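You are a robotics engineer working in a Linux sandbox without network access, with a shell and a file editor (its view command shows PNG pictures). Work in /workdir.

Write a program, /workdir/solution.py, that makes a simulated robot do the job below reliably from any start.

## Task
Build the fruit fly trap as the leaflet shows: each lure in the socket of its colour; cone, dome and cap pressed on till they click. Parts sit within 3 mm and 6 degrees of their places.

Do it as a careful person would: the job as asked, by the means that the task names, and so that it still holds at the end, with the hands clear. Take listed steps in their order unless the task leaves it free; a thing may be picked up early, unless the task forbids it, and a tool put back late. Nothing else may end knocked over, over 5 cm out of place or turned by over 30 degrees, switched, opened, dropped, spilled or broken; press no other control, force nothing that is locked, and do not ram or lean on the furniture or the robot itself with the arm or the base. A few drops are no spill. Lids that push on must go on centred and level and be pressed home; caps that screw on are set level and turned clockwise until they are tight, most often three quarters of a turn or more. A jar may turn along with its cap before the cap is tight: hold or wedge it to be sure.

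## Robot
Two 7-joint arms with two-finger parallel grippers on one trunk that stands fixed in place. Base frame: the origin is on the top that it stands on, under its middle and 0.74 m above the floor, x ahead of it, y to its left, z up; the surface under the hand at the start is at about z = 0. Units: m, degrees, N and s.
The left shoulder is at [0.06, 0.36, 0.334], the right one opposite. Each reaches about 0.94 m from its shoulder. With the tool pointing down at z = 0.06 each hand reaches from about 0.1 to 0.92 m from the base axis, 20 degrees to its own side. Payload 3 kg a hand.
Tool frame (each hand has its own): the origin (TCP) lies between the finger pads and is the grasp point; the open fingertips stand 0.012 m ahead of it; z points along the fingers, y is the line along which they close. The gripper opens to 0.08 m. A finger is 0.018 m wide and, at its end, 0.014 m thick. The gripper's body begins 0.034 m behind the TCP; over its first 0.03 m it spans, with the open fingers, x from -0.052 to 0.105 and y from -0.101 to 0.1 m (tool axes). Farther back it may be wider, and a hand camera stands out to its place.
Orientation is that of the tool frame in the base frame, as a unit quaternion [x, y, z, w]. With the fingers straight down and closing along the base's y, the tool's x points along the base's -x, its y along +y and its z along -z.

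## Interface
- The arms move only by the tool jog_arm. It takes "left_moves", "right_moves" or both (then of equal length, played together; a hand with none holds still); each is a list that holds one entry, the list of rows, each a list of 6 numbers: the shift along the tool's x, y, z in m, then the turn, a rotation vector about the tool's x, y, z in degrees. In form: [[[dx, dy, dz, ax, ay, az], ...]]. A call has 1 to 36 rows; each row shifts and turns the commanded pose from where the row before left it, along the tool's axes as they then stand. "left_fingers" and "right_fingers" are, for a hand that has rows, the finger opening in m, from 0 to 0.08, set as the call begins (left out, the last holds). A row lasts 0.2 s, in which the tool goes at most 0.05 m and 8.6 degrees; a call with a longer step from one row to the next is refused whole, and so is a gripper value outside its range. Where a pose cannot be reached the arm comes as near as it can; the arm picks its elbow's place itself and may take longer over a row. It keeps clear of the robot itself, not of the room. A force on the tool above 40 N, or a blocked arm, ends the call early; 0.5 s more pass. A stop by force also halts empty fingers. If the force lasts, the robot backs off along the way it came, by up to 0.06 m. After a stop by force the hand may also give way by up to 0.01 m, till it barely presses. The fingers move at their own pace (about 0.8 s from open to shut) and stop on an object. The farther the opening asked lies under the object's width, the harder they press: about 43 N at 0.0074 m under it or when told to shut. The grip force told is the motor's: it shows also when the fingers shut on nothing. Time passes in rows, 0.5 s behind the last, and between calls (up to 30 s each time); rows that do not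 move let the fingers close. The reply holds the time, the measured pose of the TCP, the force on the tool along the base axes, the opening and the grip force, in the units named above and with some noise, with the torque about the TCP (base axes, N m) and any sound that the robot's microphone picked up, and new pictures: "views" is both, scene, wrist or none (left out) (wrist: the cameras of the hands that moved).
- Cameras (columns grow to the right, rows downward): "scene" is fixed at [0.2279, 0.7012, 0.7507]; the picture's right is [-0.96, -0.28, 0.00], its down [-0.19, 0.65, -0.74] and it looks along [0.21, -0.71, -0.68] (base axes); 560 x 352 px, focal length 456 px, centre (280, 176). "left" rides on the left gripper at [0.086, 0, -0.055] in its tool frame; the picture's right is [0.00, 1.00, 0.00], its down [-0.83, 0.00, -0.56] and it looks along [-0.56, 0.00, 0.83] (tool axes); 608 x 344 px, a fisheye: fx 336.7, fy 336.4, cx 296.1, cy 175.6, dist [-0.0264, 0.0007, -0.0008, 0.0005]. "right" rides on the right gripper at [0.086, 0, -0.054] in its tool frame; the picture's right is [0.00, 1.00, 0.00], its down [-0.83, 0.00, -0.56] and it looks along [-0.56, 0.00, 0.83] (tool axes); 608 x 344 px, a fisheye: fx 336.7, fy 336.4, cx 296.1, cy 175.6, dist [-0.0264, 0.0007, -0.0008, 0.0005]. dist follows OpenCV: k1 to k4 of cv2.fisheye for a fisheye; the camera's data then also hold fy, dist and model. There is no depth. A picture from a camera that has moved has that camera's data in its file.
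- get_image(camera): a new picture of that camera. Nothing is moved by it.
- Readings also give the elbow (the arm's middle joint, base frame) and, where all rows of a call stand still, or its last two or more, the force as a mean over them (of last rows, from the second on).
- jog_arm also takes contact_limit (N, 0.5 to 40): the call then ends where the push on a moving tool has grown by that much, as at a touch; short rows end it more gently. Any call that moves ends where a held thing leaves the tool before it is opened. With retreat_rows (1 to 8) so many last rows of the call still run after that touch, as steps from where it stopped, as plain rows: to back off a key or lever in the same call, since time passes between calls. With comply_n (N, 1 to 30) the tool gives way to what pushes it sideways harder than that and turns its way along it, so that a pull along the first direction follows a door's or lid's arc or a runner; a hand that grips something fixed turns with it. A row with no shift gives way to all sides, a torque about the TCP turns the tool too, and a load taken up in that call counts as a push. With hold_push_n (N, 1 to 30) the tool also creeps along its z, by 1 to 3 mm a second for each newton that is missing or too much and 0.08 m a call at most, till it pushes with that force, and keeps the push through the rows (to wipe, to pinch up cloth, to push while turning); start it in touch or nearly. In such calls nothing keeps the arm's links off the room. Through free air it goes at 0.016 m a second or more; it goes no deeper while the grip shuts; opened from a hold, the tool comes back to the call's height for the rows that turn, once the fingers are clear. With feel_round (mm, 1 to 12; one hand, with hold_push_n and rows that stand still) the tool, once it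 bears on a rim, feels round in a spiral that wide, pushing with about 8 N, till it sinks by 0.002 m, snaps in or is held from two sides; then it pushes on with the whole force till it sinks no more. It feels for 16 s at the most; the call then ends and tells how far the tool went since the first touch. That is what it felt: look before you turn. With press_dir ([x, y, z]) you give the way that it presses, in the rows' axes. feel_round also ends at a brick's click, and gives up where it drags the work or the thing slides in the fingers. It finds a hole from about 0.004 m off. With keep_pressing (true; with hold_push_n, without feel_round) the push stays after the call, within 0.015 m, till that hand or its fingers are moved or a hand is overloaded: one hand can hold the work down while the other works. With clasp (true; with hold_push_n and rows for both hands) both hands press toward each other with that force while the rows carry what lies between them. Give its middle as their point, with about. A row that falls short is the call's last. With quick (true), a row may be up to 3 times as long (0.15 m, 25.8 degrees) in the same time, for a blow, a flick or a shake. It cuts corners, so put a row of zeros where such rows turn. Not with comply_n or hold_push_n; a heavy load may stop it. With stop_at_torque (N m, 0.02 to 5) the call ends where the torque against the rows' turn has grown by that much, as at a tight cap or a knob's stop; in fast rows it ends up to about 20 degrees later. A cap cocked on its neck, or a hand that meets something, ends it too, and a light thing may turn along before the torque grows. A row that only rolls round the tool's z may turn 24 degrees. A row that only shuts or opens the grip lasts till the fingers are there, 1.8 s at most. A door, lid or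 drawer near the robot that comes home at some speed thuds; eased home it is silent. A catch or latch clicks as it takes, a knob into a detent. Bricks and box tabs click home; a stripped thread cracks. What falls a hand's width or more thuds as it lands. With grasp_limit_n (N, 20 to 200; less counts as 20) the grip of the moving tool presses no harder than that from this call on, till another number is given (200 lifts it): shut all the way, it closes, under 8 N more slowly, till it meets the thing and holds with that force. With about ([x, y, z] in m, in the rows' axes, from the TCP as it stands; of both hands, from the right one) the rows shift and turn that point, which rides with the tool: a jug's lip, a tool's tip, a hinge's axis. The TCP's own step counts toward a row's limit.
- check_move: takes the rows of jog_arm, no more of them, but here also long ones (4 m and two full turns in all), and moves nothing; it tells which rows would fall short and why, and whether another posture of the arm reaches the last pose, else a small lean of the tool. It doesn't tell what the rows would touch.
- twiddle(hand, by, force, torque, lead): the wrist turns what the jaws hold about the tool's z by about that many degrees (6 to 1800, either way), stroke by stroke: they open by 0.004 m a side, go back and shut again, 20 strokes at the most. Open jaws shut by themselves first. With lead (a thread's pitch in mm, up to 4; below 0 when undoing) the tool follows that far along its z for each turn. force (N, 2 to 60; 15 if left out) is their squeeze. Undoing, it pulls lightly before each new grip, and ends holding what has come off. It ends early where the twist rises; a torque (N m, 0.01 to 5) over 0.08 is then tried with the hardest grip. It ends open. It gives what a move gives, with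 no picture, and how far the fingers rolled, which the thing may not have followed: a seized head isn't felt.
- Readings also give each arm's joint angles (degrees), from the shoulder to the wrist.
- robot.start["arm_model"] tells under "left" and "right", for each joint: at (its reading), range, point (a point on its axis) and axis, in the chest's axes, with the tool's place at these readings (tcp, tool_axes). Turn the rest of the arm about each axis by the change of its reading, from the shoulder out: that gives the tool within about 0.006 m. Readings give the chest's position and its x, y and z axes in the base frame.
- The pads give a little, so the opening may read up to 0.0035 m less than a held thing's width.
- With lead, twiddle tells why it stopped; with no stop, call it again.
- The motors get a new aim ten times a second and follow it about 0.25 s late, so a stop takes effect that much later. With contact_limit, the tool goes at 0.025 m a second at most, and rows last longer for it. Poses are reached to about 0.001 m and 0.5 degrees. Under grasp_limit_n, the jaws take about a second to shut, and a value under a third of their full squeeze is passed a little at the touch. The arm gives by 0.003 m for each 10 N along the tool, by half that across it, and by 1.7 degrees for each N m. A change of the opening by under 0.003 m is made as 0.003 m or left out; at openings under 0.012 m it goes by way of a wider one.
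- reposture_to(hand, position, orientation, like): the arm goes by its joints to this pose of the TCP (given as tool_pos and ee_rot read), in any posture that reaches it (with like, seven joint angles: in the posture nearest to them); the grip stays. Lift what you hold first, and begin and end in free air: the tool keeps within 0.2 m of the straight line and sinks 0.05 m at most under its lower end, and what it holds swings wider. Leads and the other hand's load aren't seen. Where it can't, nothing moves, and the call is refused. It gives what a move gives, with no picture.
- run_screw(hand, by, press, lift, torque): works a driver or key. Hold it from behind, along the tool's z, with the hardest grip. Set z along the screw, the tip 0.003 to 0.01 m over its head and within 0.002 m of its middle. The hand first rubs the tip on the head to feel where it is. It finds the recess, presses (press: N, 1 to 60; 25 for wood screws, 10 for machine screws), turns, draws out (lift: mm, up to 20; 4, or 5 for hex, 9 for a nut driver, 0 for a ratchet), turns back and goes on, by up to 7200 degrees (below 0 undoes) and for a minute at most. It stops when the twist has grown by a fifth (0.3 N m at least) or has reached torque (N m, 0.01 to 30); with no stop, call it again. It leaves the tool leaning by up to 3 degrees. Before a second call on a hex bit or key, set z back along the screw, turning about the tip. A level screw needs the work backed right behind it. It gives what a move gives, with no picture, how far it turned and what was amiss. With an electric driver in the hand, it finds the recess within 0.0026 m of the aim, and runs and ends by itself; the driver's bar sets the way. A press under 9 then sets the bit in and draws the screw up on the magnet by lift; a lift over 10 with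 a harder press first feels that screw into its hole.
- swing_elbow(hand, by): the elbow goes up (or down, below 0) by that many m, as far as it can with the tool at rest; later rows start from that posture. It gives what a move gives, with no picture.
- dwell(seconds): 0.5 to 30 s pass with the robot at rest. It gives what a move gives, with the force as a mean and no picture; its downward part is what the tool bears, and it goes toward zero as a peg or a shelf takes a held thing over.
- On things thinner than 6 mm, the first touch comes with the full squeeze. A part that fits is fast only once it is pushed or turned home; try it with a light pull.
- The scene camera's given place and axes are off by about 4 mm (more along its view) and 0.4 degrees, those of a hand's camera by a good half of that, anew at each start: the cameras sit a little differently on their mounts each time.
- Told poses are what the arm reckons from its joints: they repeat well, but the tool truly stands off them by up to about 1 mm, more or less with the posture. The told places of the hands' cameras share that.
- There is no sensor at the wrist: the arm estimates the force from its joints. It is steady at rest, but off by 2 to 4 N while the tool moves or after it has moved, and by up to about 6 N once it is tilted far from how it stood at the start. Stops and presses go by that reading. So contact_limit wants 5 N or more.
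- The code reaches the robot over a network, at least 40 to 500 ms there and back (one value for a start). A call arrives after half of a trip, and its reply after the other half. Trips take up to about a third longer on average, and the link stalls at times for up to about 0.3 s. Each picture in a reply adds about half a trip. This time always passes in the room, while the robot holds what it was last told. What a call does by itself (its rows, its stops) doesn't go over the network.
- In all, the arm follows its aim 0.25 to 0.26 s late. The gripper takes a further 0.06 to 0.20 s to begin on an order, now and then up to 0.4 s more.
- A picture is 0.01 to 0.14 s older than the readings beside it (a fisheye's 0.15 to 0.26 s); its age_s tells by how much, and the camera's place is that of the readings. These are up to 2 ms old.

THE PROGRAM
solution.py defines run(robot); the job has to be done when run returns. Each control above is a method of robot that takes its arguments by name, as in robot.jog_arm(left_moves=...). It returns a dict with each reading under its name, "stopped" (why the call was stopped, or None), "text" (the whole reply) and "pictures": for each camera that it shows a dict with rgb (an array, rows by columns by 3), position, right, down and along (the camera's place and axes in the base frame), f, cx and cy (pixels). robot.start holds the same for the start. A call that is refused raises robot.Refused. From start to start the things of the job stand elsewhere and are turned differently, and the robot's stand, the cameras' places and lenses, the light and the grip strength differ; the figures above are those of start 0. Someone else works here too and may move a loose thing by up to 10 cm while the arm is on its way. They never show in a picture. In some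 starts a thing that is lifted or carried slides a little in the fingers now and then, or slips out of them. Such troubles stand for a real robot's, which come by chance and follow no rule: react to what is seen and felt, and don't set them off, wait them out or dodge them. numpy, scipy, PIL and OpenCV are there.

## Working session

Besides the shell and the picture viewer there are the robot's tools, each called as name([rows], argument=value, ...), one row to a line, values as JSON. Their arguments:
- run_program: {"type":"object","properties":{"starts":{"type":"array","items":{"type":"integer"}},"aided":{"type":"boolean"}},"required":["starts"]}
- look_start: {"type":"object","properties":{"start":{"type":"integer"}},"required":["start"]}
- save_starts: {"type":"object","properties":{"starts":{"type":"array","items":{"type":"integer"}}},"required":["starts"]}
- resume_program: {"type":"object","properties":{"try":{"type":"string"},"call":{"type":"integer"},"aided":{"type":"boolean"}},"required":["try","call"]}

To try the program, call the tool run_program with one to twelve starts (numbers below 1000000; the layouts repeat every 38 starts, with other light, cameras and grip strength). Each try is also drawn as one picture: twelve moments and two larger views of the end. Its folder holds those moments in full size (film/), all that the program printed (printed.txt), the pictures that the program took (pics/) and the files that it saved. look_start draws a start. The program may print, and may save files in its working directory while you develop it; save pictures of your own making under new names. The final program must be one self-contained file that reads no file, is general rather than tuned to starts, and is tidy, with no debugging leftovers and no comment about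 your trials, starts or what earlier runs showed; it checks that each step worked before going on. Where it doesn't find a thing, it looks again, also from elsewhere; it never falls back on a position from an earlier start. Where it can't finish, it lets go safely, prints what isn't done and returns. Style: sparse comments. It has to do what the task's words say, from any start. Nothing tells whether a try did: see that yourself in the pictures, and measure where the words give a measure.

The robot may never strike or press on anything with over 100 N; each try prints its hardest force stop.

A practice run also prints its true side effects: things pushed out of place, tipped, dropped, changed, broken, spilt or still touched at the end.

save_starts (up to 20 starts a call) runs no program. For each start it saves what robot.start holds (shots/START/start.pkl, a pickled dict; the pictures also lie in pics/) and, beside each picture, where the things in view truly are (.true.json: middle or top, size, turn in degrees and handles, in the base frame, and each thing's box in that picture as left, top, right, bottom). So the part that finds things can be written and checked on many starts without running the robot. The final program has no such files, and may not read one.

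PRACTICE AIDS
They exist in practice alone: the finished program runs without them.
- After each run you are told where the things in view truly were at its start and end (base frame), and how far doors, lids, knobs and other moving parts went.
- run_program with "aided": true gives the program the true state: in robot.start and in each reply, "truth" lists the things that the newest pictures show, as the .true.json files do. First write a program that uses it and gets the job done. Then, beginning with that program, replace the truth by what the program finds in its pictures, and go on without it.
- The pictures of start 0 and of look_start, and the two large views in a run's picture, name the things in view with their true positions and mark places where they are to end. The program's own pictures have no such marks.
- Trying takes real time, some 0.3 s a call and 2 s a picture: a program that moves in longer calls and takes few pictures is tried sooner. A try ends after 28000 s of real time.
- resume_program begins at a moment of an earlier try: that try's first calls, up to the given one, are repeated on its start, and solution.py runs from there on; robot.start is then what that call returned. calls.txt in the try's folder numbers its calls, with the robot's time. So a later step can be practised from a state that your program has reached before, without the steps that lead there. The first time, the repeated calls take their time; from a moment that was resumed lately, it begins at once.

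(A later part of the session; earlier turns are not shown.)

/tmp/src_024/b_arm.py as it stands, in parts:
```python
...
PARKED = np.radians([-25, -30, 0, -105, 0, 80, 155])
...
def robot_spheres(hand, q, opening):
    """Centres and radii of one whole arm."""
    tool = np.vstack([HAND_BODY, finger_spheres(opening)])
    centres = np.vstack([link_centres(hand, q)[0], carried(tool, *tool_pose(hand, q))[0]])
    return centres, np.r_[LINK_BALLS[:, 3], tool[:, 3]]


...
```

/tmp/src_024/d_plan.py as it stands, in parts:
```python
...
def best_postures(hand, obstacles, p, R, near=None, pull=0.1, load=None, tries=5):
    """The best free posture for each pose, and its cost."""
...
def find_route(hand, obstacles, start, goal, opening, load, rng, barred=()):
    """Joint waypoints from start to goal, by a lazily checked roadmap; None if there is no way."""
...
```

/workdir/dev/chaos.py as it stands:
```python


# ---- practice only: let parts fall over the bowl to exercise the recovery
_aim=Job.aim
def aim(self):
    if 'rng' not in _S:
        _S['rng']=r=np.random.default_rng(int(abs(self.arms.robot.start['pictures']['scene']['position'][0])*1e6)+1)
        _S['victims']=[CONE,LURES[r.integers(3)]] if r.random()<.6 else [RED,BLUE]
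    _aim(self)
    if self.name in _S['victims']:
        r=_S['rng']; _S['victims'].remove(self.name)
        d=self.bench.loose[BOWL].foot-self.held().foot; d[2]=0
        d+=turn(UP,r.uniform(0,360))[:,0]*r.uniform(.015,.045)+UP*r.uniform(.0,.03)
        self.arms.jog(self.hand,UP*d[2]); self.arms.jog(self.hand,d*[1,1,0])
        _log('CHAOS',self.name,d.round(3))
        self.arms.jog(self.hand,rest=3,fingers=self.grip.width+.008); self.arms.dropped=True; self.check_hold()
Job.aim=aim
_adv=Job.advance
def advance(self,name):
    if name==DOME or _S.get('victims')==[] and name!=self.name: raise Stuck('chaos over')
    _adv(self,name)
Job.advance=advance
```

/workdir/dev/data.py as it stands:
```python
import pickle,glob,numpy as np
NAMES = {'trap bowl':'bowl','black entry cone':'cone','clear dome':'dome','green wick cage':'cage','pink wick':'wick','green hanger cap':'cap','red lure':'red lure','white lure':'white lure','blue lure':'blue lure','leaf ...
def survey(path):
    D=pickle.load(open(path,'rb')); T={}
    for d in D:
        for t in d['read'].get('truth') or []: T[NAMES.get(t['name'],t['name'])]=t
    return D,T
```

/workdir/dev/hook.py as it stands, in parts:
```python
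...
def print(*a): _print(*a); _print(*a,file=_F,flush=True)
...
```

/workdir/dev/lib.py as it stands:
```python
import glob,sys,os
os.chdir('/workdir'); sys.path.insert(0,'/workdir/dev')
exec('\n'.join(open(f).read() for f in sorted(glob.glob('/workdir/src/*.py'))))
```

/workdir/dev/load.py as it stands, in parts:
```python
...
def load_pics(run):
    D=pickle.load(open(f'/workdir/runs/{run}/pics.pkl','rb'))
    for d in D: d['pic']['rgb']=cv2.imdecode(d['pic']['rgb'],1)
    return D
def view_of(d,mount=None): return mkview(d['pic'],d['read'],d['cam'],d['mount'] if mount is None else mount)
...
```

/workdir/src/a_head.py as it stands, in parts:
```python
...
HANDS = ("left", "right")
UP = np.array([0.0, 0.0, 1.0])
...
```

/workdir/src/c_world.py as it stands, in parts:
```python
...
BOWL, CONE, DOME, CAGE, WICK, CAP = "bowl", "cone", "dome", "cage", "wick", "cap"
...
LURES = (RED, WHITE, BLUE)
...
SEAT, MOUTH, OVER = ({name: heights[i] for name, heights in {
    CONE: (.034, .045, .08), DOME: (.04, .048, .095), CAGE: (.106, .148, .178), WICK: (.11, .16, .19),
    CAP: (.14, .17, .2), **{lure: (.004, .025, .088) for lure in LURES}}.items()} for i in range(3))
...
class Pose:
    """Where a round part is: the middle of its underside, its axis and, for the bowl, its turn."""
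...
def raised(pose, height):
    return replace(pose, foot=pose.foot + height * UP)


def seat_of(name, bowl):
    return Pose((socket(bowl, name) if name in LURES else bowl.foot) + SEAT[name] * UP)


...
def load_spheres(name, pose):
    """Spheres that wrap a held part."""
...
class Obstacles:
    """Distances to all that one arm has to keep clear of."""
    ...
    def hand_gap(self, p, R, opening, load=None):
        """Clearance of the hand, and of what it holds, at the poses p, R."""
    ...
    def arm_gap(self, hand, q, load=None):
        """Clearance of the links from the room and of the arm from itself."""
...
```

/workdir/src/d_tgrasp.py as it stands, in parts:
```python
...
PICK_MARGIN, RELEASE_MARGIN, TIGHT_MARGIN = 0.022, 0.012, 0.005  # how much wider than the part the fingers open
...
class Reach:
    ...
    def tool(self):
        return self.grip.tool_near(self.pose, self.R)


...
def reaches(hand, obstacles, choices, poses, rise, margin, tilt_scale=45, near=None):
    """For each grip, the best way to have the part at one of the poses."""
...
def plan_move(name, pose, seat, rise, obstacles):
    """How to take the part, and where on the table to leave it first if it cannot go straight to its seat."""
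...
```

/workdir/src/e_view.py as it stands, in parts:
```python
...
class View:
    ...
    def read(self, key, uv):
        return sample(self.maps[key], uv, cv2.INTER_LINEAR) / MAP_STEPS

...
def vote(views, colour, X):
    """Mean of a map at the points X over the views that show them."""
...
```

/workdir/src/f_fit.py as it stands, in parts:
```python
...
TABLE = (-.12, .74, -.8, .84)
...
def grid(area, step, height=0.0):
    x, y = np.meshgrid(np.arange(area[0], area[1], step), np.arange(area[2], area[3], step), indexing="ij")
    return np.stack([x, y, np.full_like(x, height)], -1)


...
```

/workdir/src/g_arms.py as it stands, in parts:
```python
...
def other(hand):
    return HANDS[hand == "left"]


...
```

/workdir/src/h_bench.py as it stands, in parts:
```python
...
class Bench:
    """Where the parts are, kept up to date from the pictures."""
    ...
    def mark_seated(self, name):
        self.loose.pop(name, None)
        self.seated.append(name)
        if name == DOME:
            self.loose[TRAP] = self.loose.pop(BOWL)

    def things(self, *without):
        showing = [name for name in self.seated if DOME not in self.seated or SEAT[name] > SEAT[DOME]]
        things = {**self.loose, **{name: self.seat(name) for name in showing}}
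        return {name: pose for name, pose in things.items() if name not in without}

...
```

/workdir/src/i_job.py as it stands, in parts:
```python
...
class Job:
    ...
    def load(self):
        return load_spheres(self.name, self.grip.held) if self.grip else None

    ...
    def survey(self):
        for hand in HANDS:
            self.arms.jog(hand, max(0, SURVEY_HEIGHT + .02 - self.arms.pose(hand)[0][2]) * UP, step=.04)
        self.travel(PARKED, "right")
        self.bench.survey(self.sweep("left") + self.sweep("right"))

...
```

View /tmp/m1.png

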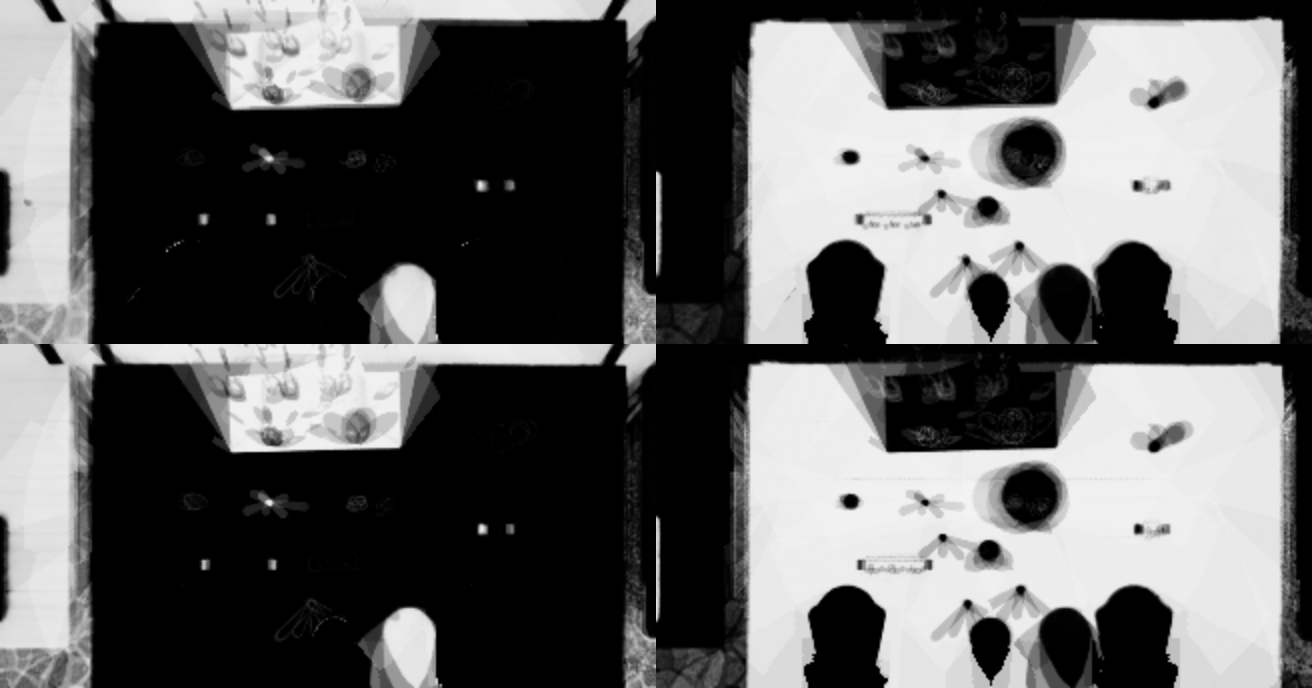

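View /tmp/m2.png

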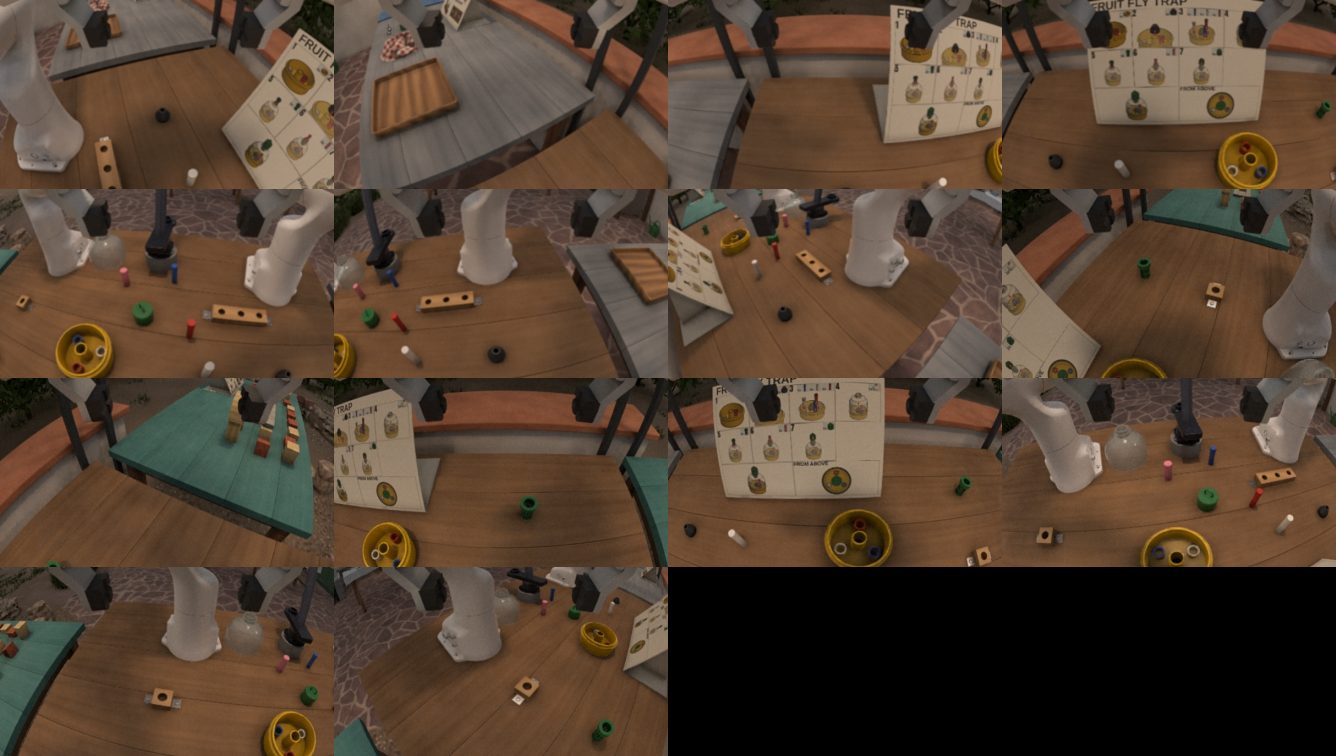

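```bash
cd /workdir/dev && cat > t42.py <<'E'
import sys; A=sys.argv[1:]
exec(open('/workdir/dev/load.py').read())
F=sorted(glob.glob('/workdir/runs/0[23][0-9]_*/pics.pkl'))
seen={}
for f in F:
    if '027_' not in f: seen[f.split('start')[1].split('/')[0]]=f
out={}
for f in list(seen.values())[int(A[0])::2]:
    run=f.split('/')[-2]; D=[d for d in pickle.load(open(f,'rb')) if d['tag']=='survey']
    for d in D: d['pic']['rgb']=cv2.imdecode(d['pic']['rgb'],1)
    V=[view_of(d,np.zeros(6)) for d in D]
    if len(V)<10: continue
    points=grid(TABLE,.005,.004)
    out[run]=(vote(V,'pale',points).astype(np.float32),vote(V,'wood',points).astype(np.float32))
pickle.dump(out,open('/tmp/leaf%s.pkl'%A[0],'wb')); print(len(out))
E
(python t42.py 0 & python t42.py 1; wait); grep "dome\|Trying" ../runs/022_start31/log.txt | cut -c1-170 | head; cat truth.py | head -20
```

```text
32
32
Trying again: the blue lure does not sit in its place.
[133 256] === pick dome left pitch 24 cost 2.2 lean 0 at [ 0.009 -0.188  0.054]
[138 272]   confirm dome True 0.90 [ 0.0088 -0.1881  0.    ] err [-0.2, 0.9, 0.0] tilt 0/0.0
Trying again: the left arm found no way.
Trying again: the left arm found no way.
[155 331]   confirm dome True 0.95 [0.3601 0.38   0.    ] err [0.1, -1.0, 0.0] tilt 0/0.0
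[155 331] === pick dome right pitch 0 cost 0.3 lean 0 at [0.36  0.38  0.054]
[159 342]   confirm dome True 0.86 [0.3599 0.3806 0.    ] err [-0.1, -0.4, 0.0] tilt 0/0.0
[182 377]   done dome [([0.356, -0.096, 0.094], 0, [0.04, 0.148]), ([0.356, -0.096, 0.024], 0, [0.0, 0.048])]
import json,pickle,numpy as np
def truth(s):
    T={}
    for c in ['scene','left','right']:
        for t in json.load(open(f'/workdir/shots/{s}/pics/000_{c}.true.json'))['things']: T.setdefault(t['name'],t)
    return T
def start(s): return pickle.load(open(f'/workdir/shots/{s}/start.pkl','rb'))
```

```bash
cd /workdir/dev && cat > t43.py <<'E'
exec(open('/workdir/dev/load.py').read())
from tplan import layout, leaflet_boxes
import time
D=load_pics('030_start69'); M={h:np.zeros(6) for h in HANDS}; b=Bench(); b.survey([view_of(x,M[x['cam']]) for x in D if x['tag']=='survey'])
for n in (CONE,)+LURES: b.mark_seated(n)
pickle.dump(({n:(p.foot,p.axis,p.yaw) for n,p in b.things().items()},b.boxes),open('/tmp/s69.pkl','wb'))
E
python t43.py; cat > t44.py <<'E'
exec(open('/workdir/dev/load.py').read())
import time
P,B=pickle.load(open('/tmp/s69.pkl','rb')); P={n:Pose(*p) for n,p in P.items()}
name=DOME
O={h:Obstacles({m:p for m,p in P.items() if m!=name},B,robot_spheres(other(h),PARKED,.08)) for h in HANDS}
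seat=raised(seat_of(name,P[BOWL]),.004)
c,take,leave=plan_move(name,P[name],seat,OVER[name]-SEAT[name],O); h=take.hand
print(c,h,take.R.round(2),leave and leave.pose,np.degrees(take.above).round())
load=load_spheres(name,take.grip.held); o=O[h]
way,=reaches(h,o,[take.grip],[seat],OVER[name]-SEAT[name],RELEASE_MARGIN,near=take.above)
p,R=take.tool()
for rise in (0,.03,.06,.09,.12,.16,.2,.25,.3):
    pp=(p+rise*UP)[None]; q,cc=best_postures(h,o,pp,R[None],take.above[None],1.0,load)
    print(rise,'hand %.3f with load %.3f'%(o.hand_gap(pp,R[None],.045)[0],o.hand_gap(pp,R[None],.045,load)[0]),cc.round(1),o.arm_gap(h,q,load).round(3))
for s in range(3):
    t=time.time(); r=find_route(h,o,take.above,way.above,.045,load,np.random.default_rng(s)); print(r and len(r),time.time()-t)
E
python t44.py
```

```text
5.530460734417106 left [[-0.46 -0.87 -0.2 ]
 [-0.79  0.5  -0.35]
 [ 0.41  0.   -0.91]] None [  17.   42.   70. -134.  -70.  156.   19.]
0 hand 0.023 with load -0.000 [1.2] [0.024]
0.03 hand 0.024 with load 0.006 [1.1] [0.026]
0.06 hand 0.034 with load 0.008 [2.7] [0.013]
0.09 hand 0.016 with load 0.008 [1.1] [0.024]
0.12 hand 0.003 with load 0.003 [1.3] [0.032]
0.16 hand -0.013 with load -0.013 [1.4] [0.025]
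0.2 hand -0.018 with load -0.018 [1.6] [0.034]
0.25 hand -0.005 with load -0.005 [1.9] [0.04]
0.3 hand -0.013 with load -0.013 [2.3] [0.047]
None 0.7276589870452881
None 0.8230855464935303
None 0.8649485111236572
```

```bash
cd /workdir && ls && ls src dev && wc -l src/* && cat mk.sh
```

```text
dev
mk.sh
montage.py
pics
runs
shots
solution.py
src
start0
tab.py
dev:
bak
base.py
cam.py
chaos.py
col.py
col2.py
cover.py
data.py
exp1.py
exp2.py
exp3.py
exp4.py
exp5.py
exp6.py
exp7.py
exp8.py
exp9.py
hook.py
kin.py
lib.py
load.py
mc.py
mc2.py
mc3.py
mont.py
only_survey.py
plot.py
pm.py
shape.py
shape2.py
sub.py
sum.py
sv.py
t.py
t10.py
t11.py
t12.py
t13.py
t14.py
t15.py
t16.py
t2.py
t20.py
t21.py
t22.py
t23.py
t24.py
t25.py
t3.py
t30.py
t31.py
t32.py
t33.py
t34.py
t35.py
t36.py
t37.py
t38.py
t39.py
t4.py
t40.py
t41.py
t42.py
t43.py
t44.py
t5.py
t6.py
t7.py
t8.py
t9.py
tab2.py
tplan.py
truth.py
tsurvey.py

src:
a_head.py
b_arm.py
c_world.py
d_plan.py
d_tgrasp.py
e_view.py
f_fit.py
g_arms.py
h_bench.py
i_job.py
   49 src/a_head.py
  120 src/b_arm.py
  205 src/c_world.py
   96 src/d_plan.py
  213 src/d_tgrasp.py
  151 src/e_view.py
  323 src/f_fit.py
   80 src/g_arms.py
  114 src/h_bench.py
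  365 src/i_job.py
 1716 total
#!/bin/bash
cd /workdir
if [ "$1" = final ]; then cat src/*.py > solution.py; elif [ "$1" = chaos ]; then cat src/*.py dev/hook.py dev/chaos.py > solution.py; else cat src/*.py dev/hook.py > solution.py; fi
python -c "import ast;ast.parse(open('solution.py').read())"
```

```bash
cd /workdir && ./mk.sh final && cat src/a_head.py src/b_arm.py src/c_world.py src/d_plan.py
```

```text
"""Builds the fruit fly trap: cone, three lures, dome, wick cage, wick, cap."""
from contextlib import suppress
from dataclasses import dataclass, field, replace
from itertools import product

import cv2
import numpy as np
from scipy.linalg import block_diag
from scipy.ndimage import gaussian_filter, gaussian_filter1d
from scipy.sparse.csgraph import dijkstra
from scipy.spatial.transform import Rotation

HANDS = ("left", "right")
UP = np.array([0.0, 0.0, 1.0])
TOOL_DOWN = np.diag([-1.0, 1.0, -1.0])
CIRCLE = np.array([(np.cos(a), np.sin(a), 0) for a in np.linspace(0, 2 * np.pi, 16, endpoint=False)])


def norm(v):
    return np.sqrt((np.asarray(v) ** 2).sum(-1))


def unit(v):
    return v / np.maximum(norm(v), 1e-12)[..., None]


def dot(a, b):
    return (a * b).sum(-1)


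def turn(axis, degrees):
    return Rotation.from_rotvec(np.multiply.outer(np.radians(degrees), axis)).as_matrix()


def hand_down(yaw=0.0, pitch=0.0):
    return turn(UP, yaw) @ TOOL_DOWN @ turn([0, 1, 0], pitch)


def frame_about(axis):
    """A rotation whose z is the axis and whose y is level."""
    side = np.cross(UP, axis)
    side = unit(side) if norm(side) > 1e-6 else np.array([0.0, 1.0, 0.0])
    return np.column_stack([np.cross(side, axis), side, axis])


def angle_between(a, b):
    return np.degrees(np.arccos(np.clip(dot(a, b), -1, 1)))


# ---------------------------------------------------------------- arms

# The chain is the right arm's; the left arm is its mirror image.
UPPER_ARM, FOREARM, ELBOW_SET, WRIST_SET, TOOL_LENGTH = 0.316, 0.384, 0.0825, 0.088, 0.207
SHOULDER = np.array([0.06, -0.36, 0.334])
CHAIN = [(0, 0, 0), (0, 0, -1), (0, UPPER_ARM, 1), (ELBOW_SET, 0, 1),
         (-ELBOW_SET, FOREARM, -1), (0, 0, 1), (WRIST_SET, TOOL_LENGTH, 1)]
MIRROR = {"left": np.array([1.0, -1.0, 1.0]), "right": np.ones(3)}
READING_SIGN = np.array([1, 1, 1, -1, 1, -1, 1])
READING_ZERO = np.array([0, 0, 0, 0, 0, 180, 180])
Q_LOW = np.radians([-164, -99, -164, -174, -164, 1, -29])
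Q_HIGH = np.radians([164, 99, 164, -6, 164, 213, 299])
PARKED = np.radians([-25, -30, 0, -105, 0, 80, 155])

# Spheres (x, y, z, radius) that fill each link, in the link's frame.
LINK_SPHERES = [
    [(0, -.075, 0, .058), (0, -.03, 0, .058), (0, -.025, -.065, .056), (0, 0, -.12, .058), (0, 0, -.17, .058)],
    [(0, 0, .03, .058), (0, 0, .075, .058), (0, -.065, .025, .056), (0, -.12, 0, .058), (0, -.17, 0, .058)],
    [(0, 0, -.1, .058), (.025, .015, -.06, .055), (.08, .06, 0, .053), (.08, .02, 0, .053)],
    [(0, 0, .02, .053), (0, 0, .06, .053), (-.055, .05, .02, .055), (-.0825, .1, 0, .058)],
    [(0, 0, -.23, .058), (0, .025, -.19, .052), (0, .06, -.145, .038), (0, .08, -.105, .034),
     (0, .087, -.06, .04), (0, .08, 0, .05), (0, .04, 0, .05)],
    [(0, 0, -.005, .05), (.045, 0, 0, .05), (.088, .035, 0, .05), (.088, -.015, 0, .046)],
    [(0, 0, -.135, .048), (-.02, -.066, -.128, .025), (.02, -.066, -.128, .025), (0, 0, -.1, .038)],
]
LINK_OF = np.concatenate([[i] * len(spheres) for i, spheres in enumerate(LINK_SPHERES)])
LINK_BALLS = np.concatenate(LINK_SPHERES)
HAND_BODY = np.array(
    [(x, y, -.043, .009) for x in (-.012, .012) for y in np.linspace(-.093, .093, 17)]
    + [(0, y, z, .023) for z in (-.062, -.092) for y in np.linspace(-.082, .082, 7)]
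    + [(-.042, y, z, .013) for y in (-.02, 0, .02) for z in (-.054, -.07)]
    + [(.092, y, -.065, .02) for y in (-.009, .009)] + [(.065, 0, -.078, .012), (.043, 0, -.087, .012)])


def finger_spheres(opening):
    half = ([(x, y, z, .005) for x in (-.004, .004) for y in (.005, .01) for z in (.007, -.001)]
            + [(0, .014, -.012, .009), (0, .018, -.024, .01)])
    return np.array([(x, side * (y + opening / 2), z, r) for side in (-1, 1) for x, y, z, r in half])


def carried(spheres, p, R):
    """Centres (n, m, 3) of spheres that ride on the frames p, R."""
    return p[:, None] + spheres[:, :3] @ R.transpose(0, 2, 1)


def link_frames(hand, q):
    q = np.atleast_2d(q)
    x, y, z = (np.tile(e, (len(q), 1)) for e in np.eye(3))
    p, places, axes = SHOULDER, [], []
    for i, (a, d, twist) in enumerate(CHAIN):
        if twist:
            y, z = twist * z, -twist * y
        p = p + a * x + d * z
        c, s = np.cos(q[:, i:i + 1]), np.sin(q[:, i:i + 1])
        x, y = c * x + s * y, c * y - s * x
        places.append(p)
        axes.append(np.stack([x, y, z], -1))
    return np.stack(places, 1) * MIRROR[hand], np.stack(axes, 1) * MIRROR[hand][:, None]


def tool_pose(hand, q):
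    places, axes = link_frames(hand, q)
    return places[:, -1], axes[:, -1] * MIRROR[hand]


def link_centres(hand, q):
    places, axes = link_frames(hand, q)
    return places[:, LINK_OF] + (axes[:, LINK_OF] @ LINK_BALLS[:, :3, None])[..., 0]


def robot_spheres(hand, q, opening):
    """Centres and radii of one whole arm."""
    tool = np.vstack([HAND_BODY, finger_spheres(opening)])
    centres = np.vstack([link_centres(hand, q)[0], carried(tool, *tool_pose(hand, q))[0]])
    return centres, np.r_[LINK_BALLS[:, 3], tool[:, 3]]


def inverse_kinematics(hand, p, R, q7):
    """Postures (n, 4 k, 7) for n poses and k angles of the last joint; NaN where there is none."""
    m = MIRROR[hand]
    p, R = (p * m)[:, None], (R * m * m[:, None])[:, None]
    q7 = np.broadcast_to(q7, (len(p), np.shape(q7)[-1]))
    x6 = R[..., 0] * np.cos(q7)[..., None] - R[..., 1] * np.sin(q7)[..., None]
    y6 = -R[..., 2]
    span = p + TOOL_LENGTH * y6 - WRIST_SET * x6 - SHOULDER
    upper, fore = np.hypot(UPPER_ARM, ELBOW_SET), np.hypot(FOREARM, ELBOW_SET)
    found = []
    with np.errstate(invalid="ignore"):
        q4 = (np.arccos((upper ** 2 + fore ** 2 - dot(span, span)) / (2 * upper * fore))
              + np.arctan2(UPPER_ARM, ELBOW_SET) + np.arctan2(FOREARM, ELBOW_SET) - 2 * np.pi)
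        c4, s4 = np.cos(q4)[..., None], np.sin(q4)[..., None]
        along = FOREARM - ELBOW_SET * s4 + UPPER_ARM * c4
        across = ELBOW_SET * (c4 - 1) + UPPER_ARM * s4
        a, b = dot(span, x6), dot(span, y6)
        for wrist in (1, -1):
            q6 = (np.arctan2(a, b) + wrist * np.arccos(along[..., 0] / np.hypot(a, b)) + 1) % (2 * np.pi) - 1
            c6, s6 = np.cos(q6)[..., None], np.sin(q6)[..., None]
            z5, x5 = x6 * s6 + y6 * c6, x6 * c6 - y6 * s6
            x4 = unit((span - along * z5) * np.sign(across))
            q5 = np.arctan2(-dot(x5, np.cross(x4, z5)), dot(x5, x4))
            x3, z3 = x4 * c4 - z5 * s4, x4 * s4 + z5 * c4
            for shoulder in (1, -1):
                q1 = np.arctan2(shoulder * z3[..., 1], shoulder * z3[..., 0])
                q2 = shoulder * np.arccos(z3[..., 2])
                z2 = np.stack([-np.sin(q1), np.cos(q1), 0 * q1], -1)
                q3 = np.arctan2(dot(x3, z2), dot(x3, np.cross(z2, z3)))
                found.append(np.stack([q1, q2, q3, q4, q5, q6, q7], -1))
    return np.concatenate(found, 1)


def posture_cost(q):
    """Low for an upright arm that is far from its joint limits; infinite outside them."""
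    room = np.degrees(np.minimum(q - Q_LOW, Q_HIGH - q))
    tight = np.maximum(0, 1 - room / [25, 20, 25, 12, 25, 20, 25]) ** 2
    stretched = np.maximum(0, np.degrees(q[..., 3]) + 45) / 15
    twisted = 0.25 * q[..., 2] ** 2 + 0.3 * q[..., 4] ** 2 + 0.1 * q[..., 0] ** 2
    cost = 4 * tight.sum(-1) + stretched ** 2 + twisted + np.maximum(0, np.abs(q[..., 1]) - 1.2) * 2
    return np.where((room > 2.5).all(-1), cost, np.inf)


# ---------------------------------------------------------------- parts and obstacles

BOWL, CONE, DOME, CAGE, WICK, CAP = "bowl", "cone", "dome", "cage", "wick", "cap"
TRAP = "trap"  # the bowl with the dome on
RIM = "rim"  # what shows of the bowl through the held dome
RED, WHITE, BLUE = "red lure", "white lure", "blue lure"
LURES = (RED, WHITE, BLUE)
SOCKET_ANGLE = {RED: 90, WHITE: 210, BLUE: 330}
SOCKET_CIRCLE, BOWL_FLOOR = 0.040, 0.004

COLOUR = {BOWL: "yellow", CONE: "black", DOME: "pale", CAGE: "green", WICK: "pink", CAP: "green",
          RED: "red", WHITE: "pale", BLUE: "blue", TRAP: "other"}

# Each part's outline (radius, height), from the rim of its underside to the rim of its top.
OUTLINE = {name: np.array(outline) / 1000 for name, outline in {
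    BOWL: [(61.8, 0), (68, 39.2), (67.7, 40.2), (62, 40.5), (62, 48)],
    CONE: [(18.7, 0), (18.9, 9.4), (8.9, 30)],
    DOME: [(65.1, 0), (64.9, 48), (59, 59), (54.4, 67), (38, 78.5), (23.5, 85), (23.5, 100),
           (19.5, 100.3), (19.5, 108)],
    CAGE: [(13.6, 0), (14, 41.4), (19.2, 41.7), (19.2, 52.5), (17.9, 54)],
    WICK: [(8.7, 0), (10.1, 2.5), (10.1, 57.5), (8.9, 60)],
    CAP: [(24.3, 0), (24.4, 34.1), (22.2, 36.7)],
    **{lure: [(6.9, 0), (7.9, 1.5), (7.9, 50.5), (8.7, 50.7), (8.7, 62.5), (7.7, 64)] for lure in LURES},
}.items()}
OUTLINE[RIM] = OUTLINE[BOWL]
OUTLINE[TRAP] = np.vstack([OUTLINE[BOWL][:3], OUTLINE[DOME] + [0, .0404]])

# The leans of its axis, in degrees, at which a part can rest on the table.
LEANS = {BOWL: [0], TRAP: [0], CONE: [0, 120, 180], DOME: [0, 91, 132, 180], CAGE: [0, 84, 180], WICK: [0, 90],
         CAP: [0, 90, 131, 142], **{lure: [0, 89] for lure in LURES}}

# Each part as stacked rings (inner radius, outer radius, bottom, top).
BULK = {
    BOWL: [(.06, .068, 0, .048), (0, .06, 0, BOWL_FLOOR), (0, .014, 0, .045)],
    CONE: [(0, .019, 0, .014), (0, .017, 0, .022), (0, .013, 0, .030)],
    DOME: [(0, .067, 0, .058), (0, .061, 0, .068), (0, .055, 0, .075), (0, .045, 0, .081),
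           (0, .033, 0, .086), (0, .0245, 0, .108)],
    CAGE: [(0, .019, .040, .054), (0, .015, 0, .054)],
    WICK: [(0, .010, 0, .060)],
    CAP: [(0, .0245, 0, .037), (0, .013, 0, .057)],
    **{lure: [(0, .0085, 0, .064)] for lure in LURES},
}
BULK[TRAP] = [(0, .068, 0, .041)] + [(0, radius, .04, top + .04) for _, radius, _, top in BULK[DOME]]
SOCKET_BULK = [(0, .0115, 0, .025)]

# How high each part's foot is in the finished trap, where it can first touch, and where it clears the rest.
SEAT, MOUTH, OVER = ({name: heights[i] for name, heights in {
    CONE: (.034, .045, .08), DOME: (.04, .048, .095), CAGE: (.106, .148, .178), WICK: (.11, .16, .19),
    CAP: (.14, .17, .2), **{lure: (.004, .025, .088) for lure in LURES}}.items()} for i in range(3))


@dataclass
class Pose:
    """Where a round part is: the middle of its underside, its axis and, for the bowl, its turn."""
    foot: np.ndarray
    axis: np.ndarray = field(default_factory=UP.copy)
    yaw: float = 0.0
    propped: bool = False  # it rests on something other than the table

    def at(self, height):
        return self.foot + height * self.axis

    def into_base(self, p, R):
        return replace(self, foot=p + R @ self.foot, axis=R @ self.axis)

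    def into_tool(self, p, R):
        return replace(self, foot=R.T @ (self.foot - p), axis=R.T @ self.axis)


def resting(name, spot, lean=0.0, heading=0.0):
    """The part at rest on the table with its middle over the spot."""
    axis = turn(UP, heading) @ turn([0, 1, 0], lean) @ UP
    radius, height = np.vstack([OUTLINE[name], [(.003, BULK[name][-1][3])] * (name == CAP) or OUTLINE[name]]).T
    foot = np.array([*spot[:2], 0]) - axis * OUTLINE[name][-1, 1] / 2
    foot[2] = (radius * np.hypot(*axis[:2]) - height * axis[2]).max()
    return Pose(foot, axis)


def middle(name, pose):
    return pose.at(OUTLINE[name][-1, 1] / 2)


def flipped(name, pose):
    return replace(pose, foot=pose.at(OUTLINE[name][-1, 1]), axis=-pose.axis)


def lean_of(pose):
    return angle_between(pose.axis, UP)


def socket(bowl, lure):
    return bowl.foot + turn(UP, bowl.yaw + SOCKET_ANGLE[lure]) @ [SOCKET_CIRCLE, 0, 0]


def raised(pose, height):
    return replace(pose, foot=pose.foot + height * UP)


def seat_of(name, bowl):
    return Pose((socket(bowl, name) if name in LURES else bowl.foot) + SEAT[name] * UP)


def skin(name, pose):
    """Points all over the part's side."""
    heights = np.linspace(0, OUTLINE[name][-1, 1], 25)[:, None, None]
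    radii = np.interp(heights, *OUTLINE[name].T[::-1])
    return (pose.at(heights) + radii * (CIRCLE @ frame_about(pose.axis).T)).reshape(-1, 3)


def load_spheres(name, pose):
    """Spheres that wrap a held part."""
    if name == DOME:
        ring = np.linspace(0, 2 * np.pi, 16, endpoint=False)
        balls = [(.052 * np.cos(a), .052 * np.sin(a), z, .017) for a in ring for z in (.014, .045)]
        balls.append((0, 0, .045, .045))
    else:
        radius, height = np.max(BULK[name], 0)[[1, 3]]
        balls = [(0, 0, z, radius * 1.1) for z in np.linspace(.7 * radius, height - radius, 6)]
    balls = np.array(balls)
    return np.column_stack([pose.foot + balls[:, :3] @ frame_about(pose.axis).T, balls[:, 3]])


def box(centre, half, R=np.eye(3)):
    return np.array(centre, float), np.array(half, float), R


# The robot's own feet and the camera post between them.
POST = Pose(np.array([-.01, 0, .1]), unit(np.array([-.155, 0, .71])))
FIXED_RINGS = [(Pose(np.zeros(3)), [(0, .052, 0, .09)]), (POST, [(0, .022, 0, .95)])] + [
    (Pose(SHOULDER * MIRROR[hand] * [1, 1, 0]), [(0, .091, 0, .17)]) for hand in HANDS]
FIXED_BOXES = [box([-.018, 0, .098], [.095, .032, .02]), box([-.12, 0, .9], [.07, .1, .07])] + [
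    box(np.array(centre) * MIRROR[hand], half) for hand in HANDS
    for centre, half in (([-.005, -.36, .012], [.095, .095, .014]), ([-.01, -.36, .04], [.075, .07, .045]))]
ROOM_FRONT, ROOM_SIDE, ROOM_LOW = 0.86, 0.88, 0.42
OVER_TABLE = np.array([0, 0, .04, .04, .03, .018, .008])  # how far each link keeps from the table


def ring_distance(X, pose, rings):
    d = X - pose.foot
    z = d @ pose.axis
    r = np.sqrt(np.maximum(dot(d, d) - z * z, 0))
    return np.min([np.hypot(np.maximum(np.maximum(r - outer, inner - r), 0),
                            np.maximum(np.maximum(z - top, bottom - z), 0)) for inner, outer, bottom, top in rings], 0)


class Obstacles:
    """Distances to all that one arm has to keep clear of."""

    def __init__(self, parts, boxes, other_arm, shunned=()):
        self.rings = [(pose, BULK[name], 0.0) for name, pose in parts.items()] + [(*r, .011) for r in FIXED_RINGS]
        self.rings += [(Pose(socket(parts[BOWL], lure)), SOCKET_BULK, 0.0) for lure in LURES if BOWL in parts]
        self.boxes = [(*b, 0.0) for b in boxes] + [(*b, .008) for b in FIXED_BOXES]
        self.other_arm = other_arm
        self.shunned = shunned  # tool poses that have not worked

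    def distance(self, X, radii):
        """Least gap of each row of spheres (n, m, 3), the table left out."""
        gap = np.minimum(ROOM_FRONT - X[..., 0], np.maximum(ROOM_SIDE - np.abs(X[..., 1]), X[..., 2] - ROOM_LOW))
        low, high = X.min((0, 1)) - .13, X.max((0, 1)) + .13
        for pose, rings, pad in self.rings:
            _, outer, _, top = np.max(rings, 0)
            ends = np.array([pose.foot, pose.at(top)])
            if (ends.min(0) - outer < high).all() and (ends.max(0) + outer > low).all():
                gap = np.minimum(gap, ring_distance(X, pose, rings) - pad)
        for centre, half, R, pad in self.boxes:
            reach = np.abs(R) @ half
            if (centre - reach < high).all() and (centre + reach > low).all():
                gap = np.minimum(gap, norm(np.maximum(np.abs((X - centre) @ R) - half, 0)) - pad)
        centres, sizes = self.other_arm
        near = ((centres + sizes[:, None] > low) & (centres - sizes[:, None] < high)).all(1)
        if near.any():
            gap = np.minimum(gap, (pair_distances(X, centres[near]) - sizes[near]).min(-1) - .015)
        return (gap - radii).min(-1)

    def hand_gap(self, p, R, opening, load=None):
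        """Clearance of the hand, and of what it holds, at the poses p, R."""
        fingers = finger_spheres(opening)
        spheres = np.vstack([HAND_BODY, fingers] + ([] if load is None else [load]))
        X = carried(spheres, p, R)
        height = X[..., 2] - spheres[:, 3]
        height[:, :len(HAND_BODY)] -= .004
        height[:, len(HAND_BODY):] += .012  # fingertips and load work right down to the table
        return np.minimum(self.distance(X, spheres[:, 3]), height.min(1))

    def arm_gap(self, hand, q, load=None):
        """Clearance of the links from the room and of the arm from itself."""
        X, radii = link_centres(hand, q), LINK_BALLS[:, 3]
        moving, root, far = LINK_OF >= 2, LINK_OF <= 1, LINK_OF >= 4
        gap = self.distance(X[:, moving], radii[moving]) - .008
        gap = np.minimum(gap, (X[..., 2] - radii - OVER_TABLE[LINK_OF])[:, moving].min(1))
        tool = np.vstack([HAND_BODY[::2], finger_spheres(.06)[::5]] + ([] if load is None else [load]))
        T = carried(tool, *tool_pose(hand, q))
        pairs = [(X[:, far], radii[far], root, .004), (T, tool[:, 3], LINK_OF <= 2, .008),
                 (T, tool[:, 3], (LINK_OF == 3) | (LINK_OF == 4), 0.0)]
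        for centres, sizes, others, pad in pairs:
            apart = pair_distances(centres, X[:, others]) - sizes[:, None] - radii[others]
            gap = np.minimum(gap, apart.min((1, 2)) - pad)
        return gap


def pair_distances(A, B):
    squares = dot(A, A)[..., None] + dot(B, B)[..., None, :] - 2 * A @ np.swapaxes(B, -1, -2)
    return np.sqrt(np.maximum(squares, 0))


# ---------------------------------------------------------------- planning

LAST_JOINT = np.linspace(Q_LOW[6], Q_HIGH[6], 66)


def gap_cost(gap, least, easy):
    return np.where(gap > least, 5 * np.maximum(0, (easy - gap) / (easy - least)) ** 2, np.inf)


def best_postures(hand, obstacles, p, R, near=None, pull=0.1, load=None, tries=5):
    """The best free posture for each pose, and its cost."""
    n = len(p)
    close = near is not None and pull >= 1
    q7 = near[:, 6:] + np.radians(np.linspace(-30, 30, 25)) if close else LAST_JOINT
    Q = inverse_kinematics(hand, p, R, q7)
    cost = posture_cost(Q)
    if near is not None:
        cost = cost + pull * np.nan_to_num(((Q - near[:, None]) ** 2).sum(-1))
    order = np.argsort(cost, 1)[:, (np.arange(tries) ** 1.6).astype(int)]
    Q, cost = np.take_along_axis(Q, order[..., None], 1), np.take_along_axis(cost, order, 1)
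    valid = np.isfinite(cost)
    if valid.any():
        cost[valid] += gap_cost(obstacles.arm_gap(hand, Q[valid], load), .003, .03)
    best = cost.argmin(1)
    return np.nan_to_num(Q[np.arange(n), best]), cost[np.arange(n), best]


def posture_along(hand, obstacles, p, R, shifts, near=None, load=None):
    """Postures at the poses p and, one from the other, at the poses shifted from them; the worst cost."""
    q, cost = best_postures(hand, obstacles, p, R, near, load=load)
    chain = [q]
    for shift in shifts:
        q, step = best_postures(hand, obstacles, p + shift, R, chain[-1], 2.0, load)
        cost = np.maximum(cost, step)
        chain.append(q)
    return chain, cost


def find_route(hand, obstacles, start, goal, opening, load, rng, barred=()):
    """Joint waypoints from start to goal, by a lazily checked roadmap; None if there is no way."""
    def gaps(q):
        p, R = tool_pose(hand, q)
        return np.minimum(obstacles.hand_gap(p, R, opening, load), obstacles.arm_gap(hand, q, load) + .012)

    ends = np.array([start, goal])
    end_p, end_R = tool_pose(hand, ends)
    end_gap = gaps(ends) - .004

    def free(q):
        p, R = tool_pose(hand, q)
        away = norm(p[:, None] - end_p) + .15 * norm((R[:, None] - end_R).reshape(len(q), 2, 9))
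        return gaps(q) > np.minimum(.03, (end_gap + .12 * away).min(1))

    def passable(a, b):
        if any(np.abs(a - u).max() + np.abs(b - v).max() < .15 for u, v in barred):
            return False
        share = np.linspace(0, 1, 3 + int(np.abs(b - a).sum() / .06))[:, None]
        q = a + (b - a) * share
        p = tool_pose(hand, q)[0]
        stray = norm(p - p[0] - (p[-1] - p[0]) * share).max()
        return stray < .14 and p[:, 2].min() > min(p[0, 2], p[-1, 2]) - .03 and free(q).all()

    if passable(start, goal):
        return [goal]
    nodes = [start, goal]
    for rise in (.04, .08, .14, .22):
        q, cost = best_postures(hand, obstacles, end_p + rise * UP, end_R, ends, 1.0, load)
        nodes += list(q[np.isfinite(cost)])
    seeds = np.array(nodes + [PARKED])
    for spread in (.12, .3, .5):
        a, b = seeds[rng.integers(len(seeds), size=(2, 110))]
        q = a + (b - a) * rng.random((110, 1)) + rng.normal(0, spread, (110, 7))
        q = q[np.isfinite(posture_cost(q))]
        nodes += list(q[free(q)])
        N = np.array(nodes)
        p = tool_pose(hand, N)[0]
        length = (norm((N[:, None] - N) * [1, 1, .7, .8, .5, .5, .25]) + 3 * norm(p[:, None] - p) + .25
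                  + .6 * (p[:, None, 2] + p[:, 2]))
        checked = set()
        for _ in range(250):
            total, before = dijkstra(length, indices=0, return_predecessors=True)
            if not np.isfinite(total[1]):
                break
            path = [1]
            while path[0]:
                path.insert(0, before[path[0]])
            for edge in zip(path, path[1:]):
                if edge not in checked and not passable(N[edge[0]], N[edge[1]]):
                    length[edge] = length[edge[::-1]] = np.inf
                    break
                checked.add(edge)
            else:
                return list(N[path[1:]])
    return None
```

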